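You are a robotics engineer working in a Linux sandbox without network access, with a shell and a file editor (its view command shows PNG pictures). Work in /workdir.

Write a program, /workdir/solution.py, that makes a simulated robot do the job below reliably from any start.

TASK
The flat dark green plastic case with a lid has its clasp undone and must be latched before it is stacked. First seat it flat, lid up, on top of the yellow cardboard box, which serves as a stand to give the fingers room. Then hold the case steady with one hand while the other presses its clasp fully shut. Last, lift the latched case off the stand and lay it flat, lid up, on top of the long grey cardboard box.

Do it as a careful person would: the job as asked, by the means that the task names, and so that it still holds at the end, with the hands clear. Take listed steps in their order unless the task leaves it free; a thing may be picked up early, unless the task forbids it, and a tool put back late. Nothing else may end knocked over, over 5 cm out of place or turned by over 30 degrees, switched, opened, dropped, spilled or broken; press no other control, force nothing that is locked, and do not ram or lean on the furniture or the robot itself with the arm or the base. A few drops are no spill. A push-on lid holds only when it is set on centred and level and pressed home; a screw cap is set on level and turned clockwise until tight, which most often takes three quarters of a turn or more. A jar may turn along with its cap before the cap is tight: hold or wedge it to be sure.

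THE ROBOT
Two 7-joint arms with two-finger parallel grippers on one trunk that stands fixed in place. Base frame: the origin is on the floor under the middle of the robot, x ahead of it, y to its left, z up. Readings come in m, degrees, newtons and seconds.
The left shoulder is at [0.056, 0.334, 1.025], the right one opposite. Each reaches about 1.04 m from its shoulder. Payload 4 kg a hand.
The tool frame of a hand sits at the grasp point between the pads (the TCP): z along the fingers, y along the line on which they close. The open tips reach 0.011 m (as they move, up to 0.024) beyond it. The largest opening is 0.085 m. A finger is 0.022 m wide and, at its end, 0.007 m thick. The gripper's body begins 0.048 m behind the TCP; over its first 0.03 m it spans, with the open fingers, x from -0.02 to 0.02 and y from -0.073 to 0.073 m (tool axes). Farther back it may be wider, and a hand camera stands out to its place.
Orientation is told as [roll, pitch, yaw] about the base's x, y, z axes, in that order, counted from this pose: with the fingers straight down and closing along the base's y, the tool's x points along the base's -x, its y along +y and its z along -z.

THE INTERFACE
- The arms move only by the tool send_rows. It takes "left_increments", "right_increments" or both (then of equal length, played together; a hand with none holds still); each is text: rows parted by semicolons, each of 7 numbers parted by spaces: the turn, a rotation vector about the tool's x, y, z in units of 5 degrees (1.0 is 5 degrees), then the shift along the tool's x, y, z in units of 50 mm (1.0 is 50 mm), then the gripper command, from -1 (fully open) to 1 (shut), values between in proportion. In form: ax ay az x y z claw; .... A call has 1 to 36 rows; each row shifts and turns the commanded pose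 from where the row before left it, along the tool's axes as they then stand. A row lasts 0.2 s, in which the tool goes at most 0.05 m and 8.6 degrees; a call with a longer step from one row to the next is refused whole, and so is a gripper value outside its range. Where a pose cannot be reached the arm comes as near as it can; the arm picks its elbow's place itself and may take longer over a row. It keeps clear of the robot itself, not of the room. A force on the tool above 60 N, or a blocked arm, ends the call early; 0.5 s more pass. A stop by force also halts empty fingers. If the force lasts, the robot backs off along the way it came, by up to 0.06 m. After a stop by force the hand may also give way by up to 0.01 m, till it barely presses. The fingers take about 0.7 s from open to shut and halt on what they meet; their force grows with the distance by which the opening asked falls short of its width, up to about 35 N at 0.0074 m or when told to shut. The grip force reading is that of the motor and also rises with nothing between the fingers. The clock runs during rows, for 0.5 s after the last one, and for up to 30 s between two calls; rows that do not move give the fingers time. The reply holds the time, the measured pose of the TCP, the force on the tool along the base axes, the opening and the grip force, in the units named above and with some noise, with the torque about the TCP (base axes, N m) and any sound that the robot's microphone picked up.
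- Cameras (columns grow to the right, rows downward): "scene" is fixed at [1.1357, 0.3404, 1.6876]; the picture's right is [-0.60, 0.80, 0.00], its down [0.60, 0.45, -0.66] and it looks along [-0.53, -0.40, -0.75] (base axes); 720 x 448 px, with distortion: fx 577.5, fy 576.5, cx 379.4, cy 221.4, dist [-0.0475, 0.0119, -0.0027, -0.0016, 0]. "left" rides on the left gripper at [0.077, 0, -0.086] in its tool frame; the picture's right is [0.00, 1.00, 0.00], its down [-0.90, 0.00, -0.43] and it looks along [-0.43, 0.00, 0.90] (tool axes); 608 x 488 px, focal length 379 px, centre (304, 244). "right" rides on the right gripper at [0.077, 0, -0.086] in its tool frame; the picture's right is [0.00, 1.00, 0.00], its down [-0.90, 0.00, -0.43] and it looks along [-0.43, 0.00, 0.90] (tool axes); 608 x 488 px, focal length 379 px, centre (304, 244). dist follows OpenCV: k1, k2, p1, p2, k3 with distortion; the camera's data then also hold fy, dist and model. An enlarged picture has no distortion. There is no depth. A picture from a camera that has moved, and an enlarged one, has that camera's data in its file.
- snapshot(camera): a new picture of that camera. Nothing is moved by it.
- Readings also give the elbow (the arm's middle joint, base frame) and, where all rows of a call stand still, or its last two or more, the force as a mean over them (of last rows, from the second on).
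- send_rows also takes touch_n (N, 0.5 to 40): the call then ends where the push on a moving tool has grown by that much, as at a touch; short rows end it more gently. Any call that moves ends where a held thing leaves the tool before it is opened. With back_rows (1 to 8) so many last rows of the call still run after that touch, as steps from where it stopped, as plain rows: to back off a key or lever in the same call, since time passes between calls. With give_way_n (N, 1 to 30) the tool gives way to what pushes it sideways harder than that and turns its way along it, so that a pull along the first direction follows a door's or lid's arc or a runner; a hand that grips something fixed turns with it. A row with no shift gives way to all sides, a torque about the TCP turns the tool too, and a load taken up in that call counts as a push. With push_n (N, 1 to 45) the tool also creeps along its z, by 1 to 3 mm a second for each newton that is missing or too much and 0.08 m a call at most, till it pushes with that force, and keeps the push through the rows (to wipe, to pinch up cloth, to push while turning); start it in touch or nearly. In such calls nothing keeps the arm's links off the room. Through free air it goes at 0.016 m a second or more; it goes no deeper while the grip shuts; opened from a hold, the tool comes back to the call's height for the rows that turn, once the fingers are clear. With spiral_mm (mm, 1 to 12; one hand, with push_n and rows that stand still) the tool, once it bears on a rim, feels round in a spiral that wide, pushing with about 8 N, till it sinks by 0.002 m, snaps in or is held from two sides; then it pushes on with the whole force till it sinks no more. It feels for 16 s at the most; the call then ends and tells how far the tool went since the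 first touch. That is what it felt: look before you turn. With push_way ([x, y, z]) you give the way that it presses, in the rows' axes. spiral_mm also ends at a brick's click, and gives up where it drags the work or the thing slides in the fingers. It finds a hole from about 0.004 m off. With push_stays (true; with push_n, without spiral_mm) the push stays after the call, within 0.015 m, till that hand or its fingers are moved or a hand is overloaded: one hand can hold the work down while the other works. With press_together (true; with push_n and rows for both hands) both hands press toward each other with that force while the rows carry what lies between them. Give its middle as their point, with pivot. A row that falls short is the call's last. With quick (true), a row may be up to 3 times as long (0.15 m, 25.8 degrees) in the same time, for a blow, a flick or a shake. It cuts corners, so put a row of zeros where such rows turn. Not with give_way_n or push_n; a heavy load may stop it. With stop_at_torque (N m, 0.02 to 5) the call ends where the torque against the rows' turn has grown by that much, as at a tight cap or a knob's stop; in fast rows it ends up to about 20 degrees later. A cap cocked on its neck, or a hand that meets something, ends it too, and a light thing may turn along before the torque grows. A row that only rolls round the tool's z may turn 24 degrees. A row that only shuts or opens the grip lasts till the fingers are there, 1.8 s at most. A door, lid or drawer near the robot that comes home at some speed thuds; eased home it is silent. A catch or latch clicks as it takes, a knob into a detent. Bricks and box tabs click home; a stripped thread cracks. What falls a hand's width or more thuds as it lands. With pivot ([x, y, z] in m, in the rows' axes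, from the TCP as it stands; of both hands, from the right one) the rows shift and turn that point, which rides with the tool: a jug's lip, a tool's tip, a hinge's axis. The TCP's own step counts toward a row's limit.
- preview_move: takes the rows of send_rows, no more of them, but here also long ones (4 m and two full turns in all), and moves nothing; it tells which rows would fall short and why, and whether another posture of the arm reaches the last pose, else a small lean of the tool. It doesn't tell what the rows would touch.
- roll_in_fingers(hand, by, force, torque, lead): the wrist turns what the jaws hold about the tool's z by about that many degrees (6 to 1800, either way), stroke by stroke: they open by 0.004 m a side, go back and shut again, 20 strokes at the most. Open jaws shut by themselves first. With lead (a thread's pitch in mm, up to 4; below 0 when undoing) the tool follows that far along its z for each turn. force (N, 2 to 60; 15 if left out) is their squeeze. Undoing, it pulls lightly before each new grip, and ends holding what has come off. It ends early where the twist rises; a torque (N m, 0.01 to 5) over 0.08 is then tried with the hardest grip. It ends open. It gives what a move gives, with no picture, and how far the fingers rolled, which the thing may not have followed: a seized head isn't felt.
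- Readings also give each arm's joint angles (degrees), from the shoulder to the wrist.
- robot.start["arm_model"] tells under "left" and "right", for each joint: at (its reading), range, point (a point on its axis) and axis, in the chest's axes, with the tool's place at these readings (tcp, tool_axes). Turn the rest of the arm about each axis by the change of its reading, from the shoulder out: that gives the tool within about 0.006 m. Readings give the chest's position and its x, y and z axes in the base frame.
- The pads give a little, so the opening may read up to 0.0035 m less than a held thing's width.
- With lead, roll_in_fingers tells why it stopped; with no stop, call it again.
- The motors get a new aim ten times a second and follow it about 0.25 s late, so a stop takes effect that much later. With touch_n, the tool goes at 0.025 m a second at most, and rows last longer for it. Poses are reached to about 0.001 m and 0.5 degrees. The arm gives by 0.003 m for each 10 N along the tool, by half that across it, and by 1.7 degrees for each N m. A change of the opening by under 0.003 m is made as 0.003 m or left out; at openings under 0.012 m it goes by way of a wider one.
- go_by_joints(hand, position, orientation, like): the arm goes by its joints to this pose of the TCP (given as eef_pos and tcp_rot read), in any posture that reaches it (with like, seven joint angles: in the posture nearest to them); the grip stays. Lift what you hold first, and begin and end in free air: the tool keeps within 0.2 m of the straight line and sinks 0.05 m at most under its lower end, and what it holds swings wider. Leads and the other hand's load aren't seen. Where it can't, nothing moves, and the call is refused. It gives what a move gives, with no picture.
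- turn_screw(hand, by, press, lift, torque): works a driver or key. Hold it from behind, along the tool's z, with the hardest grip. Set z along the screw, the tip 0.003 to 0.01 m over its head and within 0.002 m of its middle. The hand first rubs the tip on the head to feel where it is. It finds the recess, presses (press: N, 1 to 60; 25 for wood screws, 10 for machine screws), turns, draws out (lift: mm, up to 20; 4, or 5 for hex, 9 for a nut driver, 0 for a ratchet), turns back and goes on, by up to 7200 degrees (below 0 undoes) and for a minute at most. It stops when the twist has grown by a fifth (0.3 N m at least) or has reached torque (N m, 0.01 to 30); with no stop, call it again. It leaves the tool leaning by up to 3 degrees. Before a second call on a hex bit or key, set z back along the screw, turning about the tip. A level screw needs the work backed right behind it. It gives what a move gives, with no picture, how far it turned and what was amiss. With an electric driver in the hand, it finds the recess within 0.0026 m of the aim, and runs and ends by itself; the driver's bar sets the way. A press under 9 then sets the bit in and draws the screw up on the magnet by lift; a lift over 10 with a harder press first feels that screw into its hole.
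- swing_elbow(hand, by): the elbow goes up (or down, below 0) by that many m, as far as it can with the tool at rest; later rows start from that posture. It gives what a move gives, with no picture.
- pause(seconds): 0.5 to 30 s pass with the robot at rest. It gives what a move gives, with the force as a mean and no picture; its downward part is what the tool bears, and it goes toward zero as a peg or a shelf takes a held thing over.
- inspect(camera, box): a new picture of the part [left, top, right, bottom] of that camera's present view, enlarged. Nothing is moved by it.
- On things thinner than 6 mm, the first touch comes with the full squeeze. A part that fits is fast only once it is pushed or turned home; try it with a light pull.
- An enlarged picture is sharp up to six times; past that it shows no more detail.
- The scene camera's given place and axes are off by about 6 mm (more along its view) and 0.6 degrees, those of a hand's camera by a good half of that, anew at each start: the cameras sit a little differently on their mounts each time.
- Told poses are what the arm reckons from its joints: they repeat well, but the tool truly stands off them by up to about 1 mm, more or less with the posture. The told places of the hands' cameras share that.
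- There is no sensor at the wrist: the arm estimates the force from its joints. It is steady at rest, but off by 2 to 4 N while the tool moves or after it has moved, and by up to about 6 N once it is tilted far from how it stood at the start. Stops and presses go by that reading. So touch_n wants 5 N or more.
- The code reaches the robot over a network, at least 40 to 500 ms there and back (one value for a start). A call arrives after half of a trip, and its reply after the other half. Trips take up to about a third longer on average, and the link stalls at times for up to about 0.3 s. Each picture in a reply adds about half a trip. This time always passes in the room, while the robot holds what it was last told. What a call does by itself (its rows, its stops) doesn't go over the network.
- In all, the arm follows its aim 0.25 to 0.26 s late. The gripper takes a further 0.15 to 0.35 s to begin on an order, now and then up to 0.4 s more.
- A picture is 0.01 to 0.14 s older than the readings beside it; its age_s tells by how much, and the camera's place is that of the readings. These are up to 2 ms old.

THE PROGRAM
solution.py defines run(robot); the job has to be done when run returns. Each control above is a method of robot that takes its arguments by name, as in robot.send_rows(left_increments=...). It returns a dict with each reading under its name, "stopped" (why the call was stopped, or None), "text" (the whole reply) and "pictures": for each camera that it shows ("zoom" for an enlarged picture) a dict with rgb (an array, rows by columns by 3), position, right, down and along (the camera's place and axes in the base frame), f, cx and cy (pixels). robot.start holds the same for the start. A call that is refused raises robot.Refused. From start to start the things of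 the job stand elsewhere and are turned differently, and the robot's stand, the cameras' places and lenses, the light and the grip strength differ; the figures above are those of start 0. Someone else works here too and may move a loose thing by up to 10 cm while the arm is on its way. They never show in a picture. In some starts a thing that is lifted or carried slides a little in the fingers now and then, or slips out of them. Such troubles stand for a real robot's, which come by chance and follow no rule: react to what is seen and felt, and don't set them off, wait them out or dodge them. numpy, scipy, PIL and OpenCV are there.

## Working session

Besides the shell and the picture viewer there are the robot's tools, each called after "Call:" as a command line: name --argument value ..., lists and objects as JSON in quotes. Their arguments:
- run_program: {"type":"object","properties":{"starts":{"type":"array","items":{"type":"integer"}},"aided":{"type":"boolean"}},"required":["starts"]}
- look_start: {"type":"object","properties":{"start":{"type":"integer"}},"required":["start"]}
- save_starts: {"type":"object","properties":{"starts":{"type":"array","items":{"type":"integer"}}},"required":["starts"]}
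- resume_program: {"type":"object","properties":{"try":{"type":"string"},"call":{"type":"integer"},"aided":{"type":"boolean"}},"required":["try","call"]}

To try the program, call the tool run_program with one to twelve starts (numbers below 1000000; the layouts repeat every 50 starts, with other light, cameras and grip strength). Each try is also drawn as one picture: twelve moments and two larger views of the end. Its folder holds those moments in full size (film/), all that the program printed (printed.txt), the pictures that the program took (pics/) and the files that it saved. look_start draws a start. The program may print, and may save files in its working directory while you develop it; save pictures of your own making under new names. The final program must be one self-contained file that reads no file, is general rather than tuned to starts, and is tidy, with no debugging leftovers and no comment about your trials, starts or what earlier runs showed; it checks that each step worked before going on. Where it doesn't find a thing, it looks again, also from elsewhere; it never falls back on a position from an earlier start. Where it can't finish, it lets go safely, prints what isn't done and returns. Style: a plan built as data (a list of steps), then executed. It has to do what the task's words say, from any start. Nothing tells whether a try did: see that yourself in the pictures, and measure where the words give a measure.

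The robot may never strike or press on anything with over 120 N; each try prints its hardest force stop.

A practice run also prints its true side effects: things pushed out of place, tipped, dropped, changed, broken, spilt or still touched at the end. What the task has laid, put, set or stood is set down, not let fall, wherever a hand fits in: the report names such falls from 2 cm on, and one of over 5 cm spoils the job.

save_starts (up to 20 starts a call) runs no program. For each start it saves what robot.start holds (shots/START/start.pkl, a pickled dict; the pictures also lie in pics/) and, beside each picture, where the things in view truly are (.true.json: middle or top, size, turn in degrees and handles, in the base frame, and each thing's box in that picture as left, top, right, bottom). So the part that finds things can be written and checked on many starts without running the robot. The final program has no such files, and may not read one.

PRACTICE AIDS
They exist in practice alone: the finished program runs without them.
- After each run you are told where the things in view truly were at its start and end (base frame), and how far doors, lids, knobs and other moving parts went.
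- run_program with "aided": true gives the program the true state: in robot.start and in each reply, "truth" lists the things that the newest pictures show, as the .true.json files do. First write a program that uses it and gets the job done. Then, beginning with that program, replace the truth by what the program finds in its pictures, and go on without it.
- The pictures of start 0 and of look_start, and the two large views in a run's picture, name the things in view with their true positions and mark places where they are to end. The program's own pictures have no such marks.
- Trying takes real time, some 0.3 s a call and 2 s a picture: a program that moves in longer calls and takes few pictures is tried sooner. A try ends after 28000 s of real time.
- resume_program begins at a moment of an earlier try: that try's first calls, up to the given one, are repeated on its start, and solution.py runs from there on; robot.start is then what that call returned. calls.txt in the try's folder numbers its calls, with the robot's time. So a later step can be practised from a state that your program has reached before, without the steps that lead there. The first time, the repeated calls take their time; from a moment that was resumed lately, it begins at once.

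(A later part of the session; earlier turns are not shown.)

View /workdir/runs/010_start24/film.png

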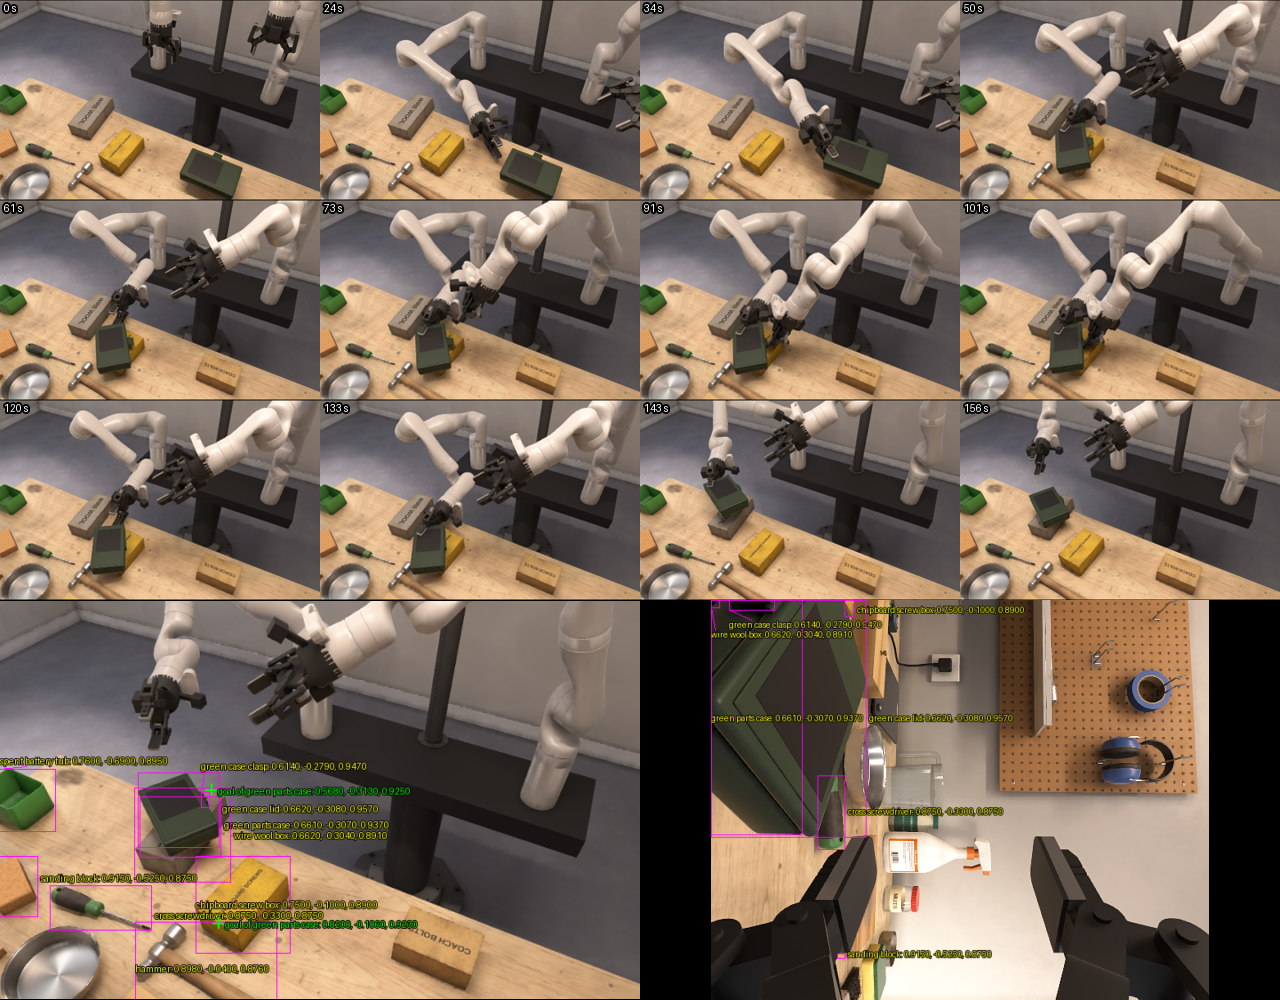

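```bash
cd /workdir; ls; ls src dev runs shots | head -120; wc -l src/* dev/*.py
```

```text
dev
pics
runs
shots
solution.py
src
start0
dev:
a.png
e1.py
e2.py
e3.py
e4.py
e5.py
j1.py
kin.py
lib0.py
m0.png
m12.png
m18.png
m24.png
m6.png
mont.py
proj.py
summ.py
t1.py
t2.py
t3.py
truths.py
v_truth.py

runs:
003_start1
004_start24
005_start24
006_start24
007_start11
007_start12
007_start2
007_start3
007_start4
007_start5
007_start8
007_start9
008_start24
009_start24
010_start24

shots:
0
1
10
11
12
13
14
15
16
17
18
19
2
20
21
22
23
24
25
26
27
28
29
3
4
5
6
7
8
9

src:
a_base.py
b_motion.py
c_plan.py
   74 src/a_base.py
   96 src/b_motion.py
  161 src/c_plan.py
   17 dev/e1.py
   34 dev/e2.py
   27 dev/e3.py
   34 dev/e4.py
   16 dev/e5.py
   89 dev/j1.py
   26 dev/kin.py
   37 dev/lib0.py
   14 dev/mont.py
   19 dev/proj.py
   19 dev/summ.py
   11 dev/t1.py
   15 dev/t2.py
   15 dev/t3.py
    7 dev/truths.py
   23 dev/v_truth.py
  734 total
```

```bash
cd /workdir; cat src/a_base.py src/b_motion.py src/c_plan.py
```

```text
"""Latch the green case on the yellow box, then stack it on the long grey box.

The case is wider than the jaws, so the right hand pinches it level, one finger
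on the lid and one under an overhang. The left hand is the eye and the presser.
"""
from dataclasses import dataclass, replace

import cv2
import numpy as np
from scipy.optimize import least_squares
from scipy.spatial.transform import Rotation

# ---------------------------------------------------------------- the things

BENCH_Z = 0.86
UP = np.array([0.0, 0.0, 1.0])
# Length along the thing's own x, along its y, and height. The case's x runs from clasp to hinge.
SIZES = {
    "case": (0.105, 0.170, 0.040),
    "yellow": (0.140, 0.090, 0.060),
    "grey": (0.190, 0.085, 0.062),
    "brown": (0.130, 0.080, 0.055),
}
BOXES = ("yellow", "grey", "brown")
CLASP_PIVOT = np.array([-0.054, 0.0, 0.035])  # from the middle of the case's underside


class Trouble(Exception):
    """A step did not work."""


def turn_z(degrees):
    return Rotation.from_euler("z", degrees, degrees=True).as_matrix()


def turned(xy, degrees):
    """Points [..., 2] turned about the origin; the angles broadcast."""
    c, s = np.cos(np.radians(degrees)), np.sin(np.radians(degrees))
    xy = np.asarray(xy, float)
    return np.stack([c * xy[..., 0] - s * xy[..., 1], s * xy[..., 0] + c * xy[..., 1]], -1)


def wrap(degrees, period=360.0):
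    return (degrees + period / 2) % period - period / 2


@dataclass(frozen=True)
class Thing:
    """An upright block: its middle on the plan, its turn and the height of its underside."""
    name: str
    x: float
    y: float
    yaw: float
    foot: float = BENCH_Z

    @property
    def xy(self):
        return np.array([self.x, self.y])

    @property
    def half(self):
        return np.array(SIZES[self.name][:2]) / 2

    @property
    def top(self):
        return self.foot + SIZES[self.name][2]

    def to_base(self, points):
        return np.asarray(points) @ turn_z(self.yaw).T + [self.x, self.y, self.foot]

    def inside_by(self, xy):
        """How far points lie inside the thing's outline (below 0: outside)."""
        return (self.half - np.abs(turned(xy - self.xy, -self.yaw))).min(-1)


# ---------------------------------------------------------------- moving the hands

TOOL_DOWN = np.diag([-1.0, 1.0, -1.0])
CAMERA_MOUNT = np.array([0.077, 0.0, -0.086])
CAMERA_LEAN = 25.4
WIDE, ROOMY, SHUT = 0.085, 0.064, 0.0


def tool_axes(roll, pitch, yaw):
    return Rotation.from_euler("xyz", [roll, pitch, yaw], degrees=True).as_matrix() @ TOOL_DOWN


def level_axes(heading):
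    """Fingers level and one above the other, the camera on their left."""
    return tool_axes(90, 0, heading - 90)


def leaning_axes(heading, lean):
    """Fingers leaning forward from straight down, the camera on top."""
    return tool_axes(0, lean, 180 + heading)


def angle_between(axes_a, axes_b):
    return np.degrees(Rotation.from_matrix(axes_a.T @ axes_b).magnitude())


class Hands:
    """Turns poses in the base frame into rows, and keeps the newest readings."""

    def __init__(self, robot):
        self.robot = robot
        self.reading = robot.start
        self.aim = {hand: self.pose(hand) for hand in ("left", "right")}
        self.asked_opening = {"left": WIDE, "right": WIDE}
        self.heard = ""

    def pose(self, hand):
        return np.array(self.reading[hand + "_eef_pos"], float), tool_axes(*self.reading[hand + "_tcp_rot"])

    def opening(self, hand):
        return self.reading[hand + "_grip_width"]

    def force(self, hand):
        return np.array(self.reading[hand + "_contact_force"], float)

    def note(self, reply):
        self.reading = reply
        self.heard += " ".join(line for line in reply["text"].splitlines() if line.startswith("heard"))

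    def send(self, hand, rows, **options):
        """Plays rows of (turn in degrees, shift in m), both in the tool's axes. True if none was cut short."""
        claw = 1 - 2 * self.asked_opening[hand] / WIDE
        lines = [" ".join(f"{v:.5f}" for v in (*turn / 5, *shift / 0.05, claw)) for turn, shift in rows]
        for first in range(0, len(lines), 36):
            self.note(self.robot.send_rows(**{hand + "_increments": "; ".join(lines[first:first + 36])}, **options))
            if self.reading["stopped"] or "out of reach" in self.reading["text"]:
                self.aim[hand] = self.pose(hand)
                return False
        return True

    def move(self, hand, *places, axes=None, speed=0.2, rest=0, loaded=False, **options):
        """Goes straight from place to place, easing in and out; turns to the axes on the first leg."""
        position, now = self.aim[hand]
        rows = []
        for place in places:
            way = np.asarray(place, float) - position
            turn = Rotation.from_matrix(now.T @ (now if axes is None else axes)).as_rotvec()
            rows_needed = max(np.linalg.norm(way) / (0.2 * speed), np.degrees(np.linalg.norm(turn)) / min(8.0, 45 * speed))
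            shares = np.ones(max(1, int(np.ceil(rows_needed + 0.8 * (rows_needed > 3)))))
            if rows_needed > 3:
                shares[[0, -1]] = 0.6
            for share in shares / shares.sum():
                rows.append((np.degrees(turn) * share, now.T @ way * share))
                now = now @ Rotation.from_rotvec(turn * share).as_matrix()
            position = position + way
        self.aim[hand] = (position, now)
        whole = self.send(hand, rows + [(np.zeros(3), np.zeros(3))] * rest, **options)
        reached, reached_axes = self.pose(hand)
        if not loaded and (np.linalg.norm(reached - position) > 0.003 or angle_between(reached_axes, now) > 1.5):
            self.aim[hand] = (reached, reached_axes)
        return whole

    def go(self, hand, *places, **options):
        """A move that has to arrive."""
        self.move(hand, *places, **options)
        if np.linalg.norm(self.pose(hand)[0] - places[-1]) > 0.003 and not self.reading["stopped"]:
            self.move(hand, places[-1], **options)
        short = np.linalg.norm(self.pose(hand)[0] - places[-1])
        if short > 0.005 or (options.get("axes") is not None and angle_between(self.pose(hand)[1], options["axes"]) > 3):
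            raise Trouble(f"the {hand} hand stopped {short * 1000:.0f} mm short ({self.reading['stopped'] or 'out of reach'})")

    def set_opening(self, hand, opening):
        self.asked_opening[hand] = opening
        self.send(hand, [(np.zeros(3), np.zeros(3))] * 2)


# ---------------------------------------------------------------- where to grip, where to set down

# Outline of the level right hand on the plan: (rear, front, right, left) from the TCP.
# The rear ends include the way on which it comes in and goes out.
BACK_OFF = 0.085
FINGER = [(-0.10, 0.022, -0.011, 0.011), (-0.10, -0.005, -0.014, 0.014), (-0.18, -0.022, -0.020, 0.020)]
PALM = [(-0.18, -0.044, -0.020, 0.020)]
BODY = [(-0.36, -0.095, -0.036, 0.036), (-0.25, -0.135, 0.0, 0.085), (-0.44, -0.260, -0.056, 0.056)]
FITTINGS = [(-0.20, -0.078, -0.056, 0.0), (-0.20, -0.077, 0.0, 0.100)]
CLASP_ZONE = (np.array([-0.066, 0.0]), np.array([0.014, 0.020]))
PRESS_ZONE = (np.array([-0.075, 0.0]), np.array([0.035, 0.030]))
RIGHT_SHOULDER = np.array([0.06, -0.335, 1.025])
LEFT_SHOULDER = np.array([0.06, 0.335, 1.025])
WRIST_TO_TCP = 0.31


def gap(xy_a, yaw_a, half_a, xy_b, yaw_b, half_b):
    """Clearance between rectangles, by separating axes (below 0: they overlap)."""
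    c, s = np.abs(np.cos(np.radians(yaw_a - yaw_b))), np.abs(np.sin(np.radians(yaw_a - yaw_b)))
    best = -np.inf
    for yaw, own, other in ((yaw_a, half_a, half_b), (yaw_b, half_b, half_a)):
        d = np.abs(turned(xy_b - xy_a, -yaw))
        best = np.maximum(best, d[..., 0] - own[0] - c * other[0] - s * other[1])
        best = np.maximum(best, d[..., 1] - own[1] - s * other[0] - c * other[1])
    return best


def parts_gap(parts, tcp, heading, xy, yaw, half):
    """Least clearance between parts of the hand and one rectangle."""
    least = np.inf
    for rear, front, right, left in parts:
        middle = tcp + turned([(rear + front) / 2, (right + left) / 2], heading)
        least = np.minimum(least, gap(middle, heading, ((front - rear) / 2, (left - right) / 2), xy, yaw, half))
    return least


def hand_gap(tcp, heading, z, boxes):
    """Least clearance between the level hand and the boxes."""
    least = np.full(np.shape(heading), np.inf)
    for box in boxes:
        parts = FINGER + BODY + (FITTINGS if z - box.top < 0.0195 else [])
        least = np.minimum(least, parts_gap(parts, tcp, heading, box.xy, box.yaw, box.half))
    return least


def reach_cost(tcp, heading):
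    """0 where the level right hand is at ease, rising to 1 at the end of its reach."""
    cost = np.maximum(0.0, (np.abs(wrap(heading - 10)) - 45) / 25)
    for back in (WRIST_TO_TCP, WRIST_TO_TCP + BACK_OFF):
        wrist = tcp - turned([back, 0.0], heading) - RIGHT_SHOULDER[:2]
        span = np.hypot(np.linalg.norm(wrist, axis=-1), 0.06)
        cost = np.maximum(cost, np.maximum((span - 0.66) / 0.045, (0.33 - span) / 0.04))
    return cost


def make_grips():
    """Pinches that suit the case alone: rows of TCP x, y and heading in the case's frame."""
    x, y, a = np.meshgrid(np.arange(-0.04, 0.0401, 0.004), np.arange(-0.072, 0.0721, 0.003),
                          np.arange(-180, 180, 7.5), indexing="ij")
    xy, a = np.stack([x.ravel(), y.ravel()], -1), a.ravel()
    case = Thing("case", 0.0, 0.0, 0.0)
    good = parts_gap(PALM + BODY + FITTINGS, xy, a, case.xy, 0.0, case.half) > 0.002
    good &= parts_gap(FINGER + BODY + FITTINGS, xy, a, CLASP_ZONE[0], 0.0, CLASP_ZONE[1]) > 0.002
    for corner in ((0.021, 0.011), (0.021, -0.011), (-0.008, 0.011), (-0.008, -0.011)):
        good &= case.inside_by(xy + turned(corner, a)) > 0.002
    return np.column_stack([xy[good], a[good]])


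GRIPS = make_grips()


def pad_cover(grips):
    """How well the pads lie on the case, 0 (just so) to 1 (fully, and away from its edges)."""
    case = Thing("case", 0.0, 0.0, 0.0)
    corners = ((0.021, 0.011), (0.021, -0.011), (-0.014, 0.011), (-0.014, -0.011))
    inside = np.min([case.inside_by(grips[..., :2] + turned(c, grips[..., 2])) for c in corners], axis=0)
    return np.clip((inside + 0.004) / 0.011, 0, 1)


def carry_cost(grips):
    """The case's weight should hang straight ahead of the fingers, on well covered pads."""
    aside = np.abs(turned(grips[..., :2], -grips[..., 2])[..., 1])
    return (aside / 0.09) ** 2 + (1 - pad_cover(grips))


def twist_cost(grips):
    """Lever by which a press on the clasp, aimed toward the pinch, twists the case in the fingers."""
    lever = np.abs(grips[..., 1]) - 0.004 - 0.4 * (grips[..., 0] + 0.058)
    crowded = parts_gap(FINGER + BODY + FITTINGS, grips[..., :2], grips[..., 2], PRESS_ZONE[0], 0.0, PRESS_ZONE[1]) < 0
    return (np.maximum(0.0, lever - 0.012) / 0.02) ** 2 + 0.7 * (1 - pad_cover(grips)) + 100 * crowded


def shortfall(value, wanted, least):
    """0 from the wanted value up, rising steeply, and prohibitive under the least one."""
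    return 4 * (np.maximum(0.0, wanted - value) / (wanted - least)) ** 2 + 100 * (value < least)


def hand_cost(case_xy, case_yaw, z, grips, boxes):
    """Cost of having the hand at these pinches of a case that lies so; all broadcast."""
    tcp, heading = case_xy + turned(grips[..., :2], case_yaw), case_yaw + grips[..., 2]
    heading = np.broadcast_to(heading, tcp.shape[:-1])
    reach = reach_cost(tcp, heading)
    return shortfall(hand_gap(tcp, heading, z, boxes), 0.011, 0.002) + 2 * reach ** 2 + 100 * (reach > 1)


def spots_on(box, step):
    """Places for the case's middle on a box, with the cost of lying off its middle."""
    x, y = np.meshgrid(np.arange(-0.08, 0.0801, step), np.arange(-0.032, 0.0321, step))
    offset = np.stack([x.ravel(), y.ravel()], -1)
    xy = box.xy + turned(offset, box.yaw)
    margin = box.inside_by(xy)
    cost = shortfall(margin, 0.036, 0.014) + (np.linalg.norm(offset, axis=-1) / 0.05) ** 2
    return xy[margin >= 0.014], cost[margin >= 0.014]


def rest_costs(box, others, grip, yaws, step):
    """Every way to set the case, held so, on a box: middles, turns and costs."""
    spots, spot_cost = spots_on(box, step)
    xy, yaw = np.repeat(spots, len(yaws), axis=0), np.tile(yaws, len(spots))
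    cost = np.repeat(spot_cost, len(yaws)) + hand_cost(xy, yaw, box.top + 0.02, grip, [box] + others)
    for other in others:
        cost += shortfall(gap(xy, yaw, np.array(SIZES["case"][:2]) / 2, other.xy, other.yaw, other.half), 0.015, 0.003)
    return xy, yaw, cost


def press_cost(case_yaw):
    """The left hand presses best where the clasp faces it."""
    return (np.maximum(0.0, np.abs(wrap(case_yaw + 35)) - 35) / 15) ** 2


def choose_rest(box, others, grip, to_latch, yaws=None):
    """Best place on the box for the held case; if it is to be latched there, one that allows a firm hold."""
    if yaws is None:
        yaws = np.arange(-70.0, 81.0, 5.0) - grip[2]
    xy, yaw, cost = rest_costs(box, others, grip, np.asarray(yaws, float), 0.004)
    if to_latch:
        cost = cost + press_cost(yaw)
        keep = np.argsort(cost)[:1500]
        xy, yaw, cost = xy[keep], yaw[keep], cost[keep]
        holds = GRIPS[(GRIPS[:, 1] < 0) & (GRIPS[:, 2] % 15 == 0) & (np.abs(GRIPS[:, 2] - 55) < 56)]
        holds = holds[(pad_cover(holds) > 0.6) & (twist_cost(holds) < 5)][::2]
        hold_cost = hand_cost(xy[:, None], yaw[:, None], box.top + 0.02, holds[None], [box] + others)
        cost = cost + (hold_cost + twist_cost(holds)).min(1)
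    i = np.argmin(cost)
    return Thing("case", *xy[i], wrap(yaw[i]), box.top), cost[i]


def choose_grip(case, boxes, own_cost, bound_for=None):
    """Best pinch of the case as it lies; with bound_for, one with which it can be set on that box."""
    cost = hand_cost(case.xy, case.yaw, case.foot + 0.02, GRIPS, boxes) + own_cost(GRIPS)
    if bound_for is None:
        return GRIPS[np.argmin(cost)], cost.min()
    others = [box for box in boxes if box.name != bound_for.name]
    options = []
    for angle in np.unique(GRIPS[cost < cost.min() + 6, 2]):
        i = np.argmin(np.where(GRIPS[:, 2] == angle, cost, np.inf))
        options.append((cost[i] + choose_rest(bound_for, others, GRIPS[i], bound_for.name == "yellow")[1], cost[i], i))
    _, own, i = min(options)
    return GRIPS[i], own
```

```bash
cd /workdir; cat dev/v_truth.py dev/j1.py dev/truths.py dev/t3.py dev/proj.py dev/mont.py dev/kin.py
```

```text
import pickle
NAMES={'chipboard screw box':'yellow','wire wool box':'grey','coach bolt box':'brown'}
def true_things(rep):
    out={}
    for t in rep.get('truth',[]):
        if t['name'] in NAMES: out[NAMES[t['name']]]=Thing(NAMES[t['name']],*t['centre'][:2],t['yaw'])
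        if t['name']=='green parts case':
            yaw=wrap(t['yaw']+90); out['case']=Thing('case',*(np.array(t['centre'][:2])+turned([0.001,0],yaw)),yaw,t['centre'][2]-0.015)
    return out
def brief(rep):
    return ' '.join(f"{t['name'].split()[0][:5]}{'-'+t['name'].split()[-1] if 'now' in t else ''}:{t['now'] if 'now' in t else (t['centre'],t['yaw'],t['tilt'])}" for t in rep.get('truth',[]) if t['name'] in NAMES or t['name'].startswith('green case') or t['name']=='green parts case')
class Sight:
    def __init__(self,robot,hands):
        self.robot=robot; self.hands=hands; self.things=true_things(robot.start); self.log=[]
        self.log.append(dict(tag='start',pictures=robot.start['pictures'],truth=robot.start['truth'],reading=robot.start['text']))
    def look(self,camera,tag,also_scene=False):
        r=self.robot.snapshot(camera=camera); pics=dict(r['pictures'])
        if also_scene: pics.update(self.robot.snapshot(camera='scene')['pictures'])
        self.things.update(true_things(r))
        self.log.append(dict(tag=tag,pictures=pics,truth=r['truth'],reading={k:v for k,v in self.hands.reading.items() if k not in('pictures','truth')}))
        print('  look',tag,self.hands.reading['time_s'],brief(r))
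    def save(self): pickle.dump(self.log,open('looks.pkl','wb'))

def eye_pose(target):
    for heading,elevation,distance in [(-55,60,.42),(-60,54,.46),(-65,48,.52),(-65,42,.6)]:
        axes=leaning_axes(heading,90-elevation+CAMERA_LEAN+4)
        camera=target-distance*np.append(turned([np.cos(np.radians(elevation)),0],heading),-np.sin(np.radians(elevation)))
        tcp=camera-axes@CAMERA_MOUNT
        if np.linalg.norm(tcp-WRIST_TO_TCP*axes[:,2]-LEFT_SHOULDER)<0.67: break
    return tcp,axes
def pinch_pose(case,grip):
    return case.to_base([grip[0],grip[1],0.02]),level_axes(case.yaw+grip[2])
class Job:
    def __init__(s,robot):
        s.h=Hands(robot); s.v=Sight(robot,s.h); s.T=s.v.things
    def boxes(s): return [s.T[n] for n in BOXES if n in s.T]
    def watch(s,name):
        t=s.T[name]; p,R=eye_pose(np.array([t.x,t.y,0.93])); ok=s.h.move('left',p,axes=R)
        if not ok: print('EYE short',[l for l in s.h.reading['text'].split('\n') if 'reach' in l],s.h.reading['stopped'])
    def take(s,cost,bound,tag):
        h=s.h
        g,c=choose_grip(s.T['case'],s.boxes(),cost,bound); print(tag,'grip',g,c)
        p,R=pinch_pose(s.T['case'],g); back=p-BACK_OFF*R[:,2]
        h.asked_opening['right']=ROOMY
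        h.go('right',[*back[:2],1.05],axes=R)
        s.v.look('left',tag+'-above')
        p,R=pinch_pose(s.T['case'],g); back=p-BACK_OFF*R[:,2]
        h.go('right',back+0.002*UP,axes=R,speed=0.12)
        s.v.look('left',tag+'-before',True); s.v.look('right',tag+'-before')
        h.go('right',p+0.002*UP,touch_n=8)
        h.go('right',p)
        h.set_opening('right',SHUT); print('  width',h.opening('right'),h.reading['right_grip_force'],h.reading['right_joint angles'])
        s.v.look('left',tag+'-gripped'); s.g=g
    def let_go(s,tag):
        h=s.h; h.set_opening('right',ROOMY); p,R=h.aim['right']; back=p-BACK_OFF*R[:,2]
        h.go('right',back,speed=0.06); h.go('right',[*back[:2],1.05])
        s.v.look('left',tag+'-free',True)
    def put(s,name):
        h=s.h; p,R=h.aim['right']
        h.go('right',[*p[:2],1.005],speed=0.05)
        s.v.look('left',name+'-lifted')
        s.watch(name); s.v.look('left',name+'-target')
        for k in range(2):
            p,R=h.pose('right'); c=s.T['case']; head=np.degrees(np.arctan2(R[1,2],R[0,2]))
            g=np.array([*turned(p[:2]-c.xy,-c.yaw),wrap(head-c.yaw)])
            rest,cost=choose_rest(s.T[name],[b for b in s.boxes() if b.name!=name],g,name=='yellow'); print('rest',rest,cost,g.round(3))
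            p,R=pinch_pose(rest,g)
            h.go('right',[*p[:2],1.005],axes=R,speed=0.12)
            s.v.look('left',name+'-over',k==0)
        h.go('right',p+0.012*UP,speed=0.05)
        h.move('right',p-0.007*UP,touch_n=5,speed=0.015); print('  touch',h.pose('right')[0][2]-p[2],h.reading['stopped'],h.force('right'))
        h.move('right',p)
        s.v.look('left',name+'-down')
        s.let_go(name)
    def press(s):
        h=s.h; c=s.T['case']
        for lean in (32,38,44,50):
            R=leaning_axes(c.yaw,lean); tip=R@[0.009,0,0.024]
            at=lambda x,z,y=0.002: c.to_base(CLASP_PIVOT+[x,y,z])-tip
            if np.linalg.norm(at(-0.013,0.07)-WRIST_TO_TCP*R[:,2]-LEFT_SHOULDER)<0.70: break
        h.go('left',at(-0.04,0.10),axes=R)
        s.v.look('left','press-above')
        h.set_opening('left',SHUT)
        h.go('left',at(-0.013,0.014),speed=0.08)
        h.move('left',at(-0.013,-0.008),at(-0.012,-0.013),at(-0.010,-0.017),speed=0.02,loaded=True,rest=2)
        F0=h.force('left'); way=turn_z(c.yaw)@[0.002,-0.0013,0]; h.heard=''; extra=0
        for i in range(22):
            h.move('left',h.aim['left'][0]+way,loaded=True,rest=2)
            print('   ',i,(turn_z(-c.yaw)@(F0-h.force('left'))).round(1),h.reading['right_torque'][2],h.heard,[(t.get('now'),t.get('yaw')) for t in h.reading['truth'] if t['name'] in('green parts case','green case clasp')])
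            if 'click' in h.heard:
                extra+=1
                if extra>EXTRA: break
        h.move('left',at(-0.03,-0.01),at(-0.04,0.10),speed=0.08)
        s.v.look('right','pressed'); s.v.look('left','pressed')
        h.asked_opening['left']=WIDE
        s.watch('case'); s.v.look('left','pressed-eye')
EXTRA=6
def run(robot):
    j=Job(robot); h=j.h
    try:
        h.move('right',[0.53,-0.35,1.2],axes=tool_axes(0,-20,0)); j.v.look('right','survey')
        p,R=eye_pose(np.array([0.72,0.12,0.93])); h.move('left',p,axes=R); j.v.look('left','survey')
        j.watch('case'); j.v.look('left','case')
        j.take(carry_cost,j.T['yellow'],'pick')
        j.put('yellow')
        j.take(twist_cost,None,'hold')
        j.press()
        j.let_go('pressed')
        j.take(carry_cost,j.T['grey'],'lift')
        j.put('grey')
    finally: j.v.save()
import json
def layout(i,Thing):
    th={}
    for c in ['scene','left','right']:
        for t in json.load(open(f'/workdir/shots/{i}/pics/000_{c}.true.json'))['things']: th.setdefault(t['name'],t)
    c=th['green parts case']['centre']; y=th['chipboard screw box']; g=th['wire wool box']
    return dict(case=Thing('case',c[0]+.001,c[1],0.,.915),yellow=Thing('yellow',*y['centre'][:2],y['yaw']),grey=Thing('grey',*g['centre'][:2],g['yaw']),brown=Thing('brown',c[0]-.039,c[1]+.02,90.))
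import sys,time; sys.path.insert(0,'dev')
exec(open('src/a_base.py').read()+open('src/c_plan.py').read())
from truths import layout
print(len(GRIPS))
def info(c,g,B):
    tcp=c.xy+turned(g[:2],c.yaw); h=np.array(c.yaw+g[2])
    return f'g({g[0]*1e3:3.0f},{g[1]*1e3:3.0f},{g[2]:4.0f}) th{h:4.0f} gap{hand_gap(tcp,h,c.foot+.02,B)*1e3:3.0f} r{reach_cost(tcp,h):.1f}'
for i in range(30):
    L=layout(i,Thing); B=[L[n] for n in BOXES]; t=time.time()
    g,c=choose_grip(L['case'],B,carry_cost,L['yellow'])
    s,c2=choose_rest(L['yellow'],[L['grey'],L['brown']],g,True)
    h,c3=choose_grip(s,B,twist_cost)
    k,c4=choose_grip(s,B,carry_cost,L['grey'])
    e,c5=choose_rest(L['grey'],[L['yellow'],L['brown']],k,False)
    print(f'{i:2d}',info(L['case'],g,B),f'| psi{s.yaw:4.0f} m{L["yellow"].inside_by(s.xy)*1e3:3.0f} o{np.linalg.norm(s.xy-L["yellow"].xy)*1e3:3.0f}',info(s,g,B)[16:],'|',info(s,h,B),f'lev{(abs(h[1])-.004-.4*(h[0]+.058))*1e3:3.0f} |',info(s,k,B),f'| m{L["grey"].inside_by(e.xy)*1e3:3.0f} o{np.linalg.norm(e.xy-L["grey"].xy)*1e3:3.0f}',info(e,k,B)[16:],f'{time.time()-t:.0f}s')
import json, numpy as np, cv2
def cam(f):
    c=json.load(open(f.replace('.png','.json'))); 
    for k in ('position','right','down','along'): c[k]=np.array(c[k])
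    c['rgb']=cv2.imread(f)[:,:,::-1].copy(); return c
def proj(c,P):
    d=np.atleast_2d(P)-c['position']; z=d@c['along']; x=d@c['right']/z; y=d@c['down']/z
    if 'dist' in c:
        k1,k2,p1,p2,k3=c['dist']; r=x*x+y*y; g=1+k1*r+k2*r*r+k3*r**3
        x,y=x*g+2*p1*x*y+p2*(r+2*x*x),y*g+p1*(r+2*y*y)+2*p2*x*y
    return np.stack([c['cx']+c['f']*x,c['cy']+c.get('fy',c['f'])*y],-1)
def boxpts(ce,sz,yaw):
    a=np.radians(yaw);R=np.array([[np.cos(a),-np.sin(a),0],[np.sin(a),np.cos(a),0],[0,0,1]])
    return np.array([np.array(ce)+R@(np.array(sz)*[i,j,k]/2) for i in(-1,1) for j in(-1,1) for k in(-1,1)])
def draw(im,c,P,col,s=1):
    u=(proj(c,P)+0.0)*s
    for a in range(8):
        for b in (1,2,4):
            if not a&b and (P[a]-c['position'])@c['along']>0.02 and (P[a|b]-c['position'])@c['along']>0.02: cv2.line(im,tuple(np.int32(u[a]*8)),tuple(np.int32(u[a|b]*8)),col,1,cv2.LINE_AA,3)
import sys
from PIL import Image, ImageDraw
out=sys.argv[1]; cols=int(sys.argv[2]); sc=float(sys.argv[3]); fs=sys.argv[4:]
ims=[]
for f in fs:
    rot=0
    if '@' in f: f,r=f.split('@'); rot=int(r)
    im=Image.open(f).convert('RGB')
    if rot: im=im.rotate(rot,expand=True)
    im=im.resize((int(im.width*sc),int(im.height*sc)),Image.LANCZOS); ImageDraw.Draw(im).text((3,3),f[-38:],fill=(255,255,0)); ims.append(im)
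w=max(i.width for i in ims);h=max(i.height for i in ims)
W=Image.new('RGB',(w*cols,h*((len(ims)+cols-1)//cols)))
for j,im in enumerate(ims): W.paste(im,((j%cols)*w,(j//cols)*h))
W.save(out)
import numpy as np, pickle
from scipy.spatial.transform import Rotation as Rot
from scipy.optimize import least_squares
R0=np.diag([-1.,1,-1])
def rmat(rpy): return Rot.from_euler('xyz',rpy,degrees=True).as_matrix()@R0
def level(theta,side=1): return rmat([90,0,theta-90]) if side>0 else rmat([-90,0,theta+90])
S=pickle.load(open('/workdir/shots/0/start.pkl','rb'))
def fk(h,q):
    m=S['arm_model'][h]; R=np.eye(3); t=np.zeros(3); pts=[]
    for a,p,ax,qi in zip(m['at'],m['point'],m['axis'],q):
        p=np.array(p); pts.append(R@p+t)
        r=Rot.from_rotvec(np.array(ax)/np.linalg.norm(ax)*np.radians(qi-a)).as_matrix()
        t=t+R@(p-r@p); R=R@r
    c=np.array([0,0,1.025])
    return R@m['tcp']+t+c, R@np.array(m['tool_axes']).T, np.array(pts)+c
def ik(h,p,R,q0,w=1e-4):
    rg=np.array(S['arm_model'][h]['range'])
    def f(q):
        a,b,_=fk(h,q); return np.r_[a-p,0.3*Rot.from_matrix(b@R.T).as_rotvec(),w*np.radians(q-q0)]
    r=least_squares(f,np.clip(q0,rg[:,0]+1,rg[:,1]-1),bounds=(rg[:,0],rg[:,1])); return r.x.round(0),round(float(np.linalg.norm(r.fun[:6])),4)
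if __name__=='__main__':
    print(fk('right',[68.0, 66.6, 30.9, 90.0, -45.7, -51.9, 87.5])[0], fk('left',[45.4, 52.4, 2.7, 47.9, 21.1, 59.3, -51.9])[0])
    off=np.array([0.077,0,-0.086])
    for t,az,cam in [(25.4,-90,[.6,-.05,1.3]),(25.4,-90,[.6,-.05,1.22]),(45,-30,[.55,-.05,1.3]),(50,-30,[.52,-.05,1.3]),(50,-30,[.55,.1,1.35]),(55,-20,[.55,.1,1.4]),(60,-40,[.6,-.25,1.4])]:
        R=rmat([0,t,180+az]); print(t,az,cam,ik('left',np.array(cam)-R@off,R,np.array([45,50,3,48,21,59,-50.])))
    print(fk('right',[0]*7)[2].round(4))
```

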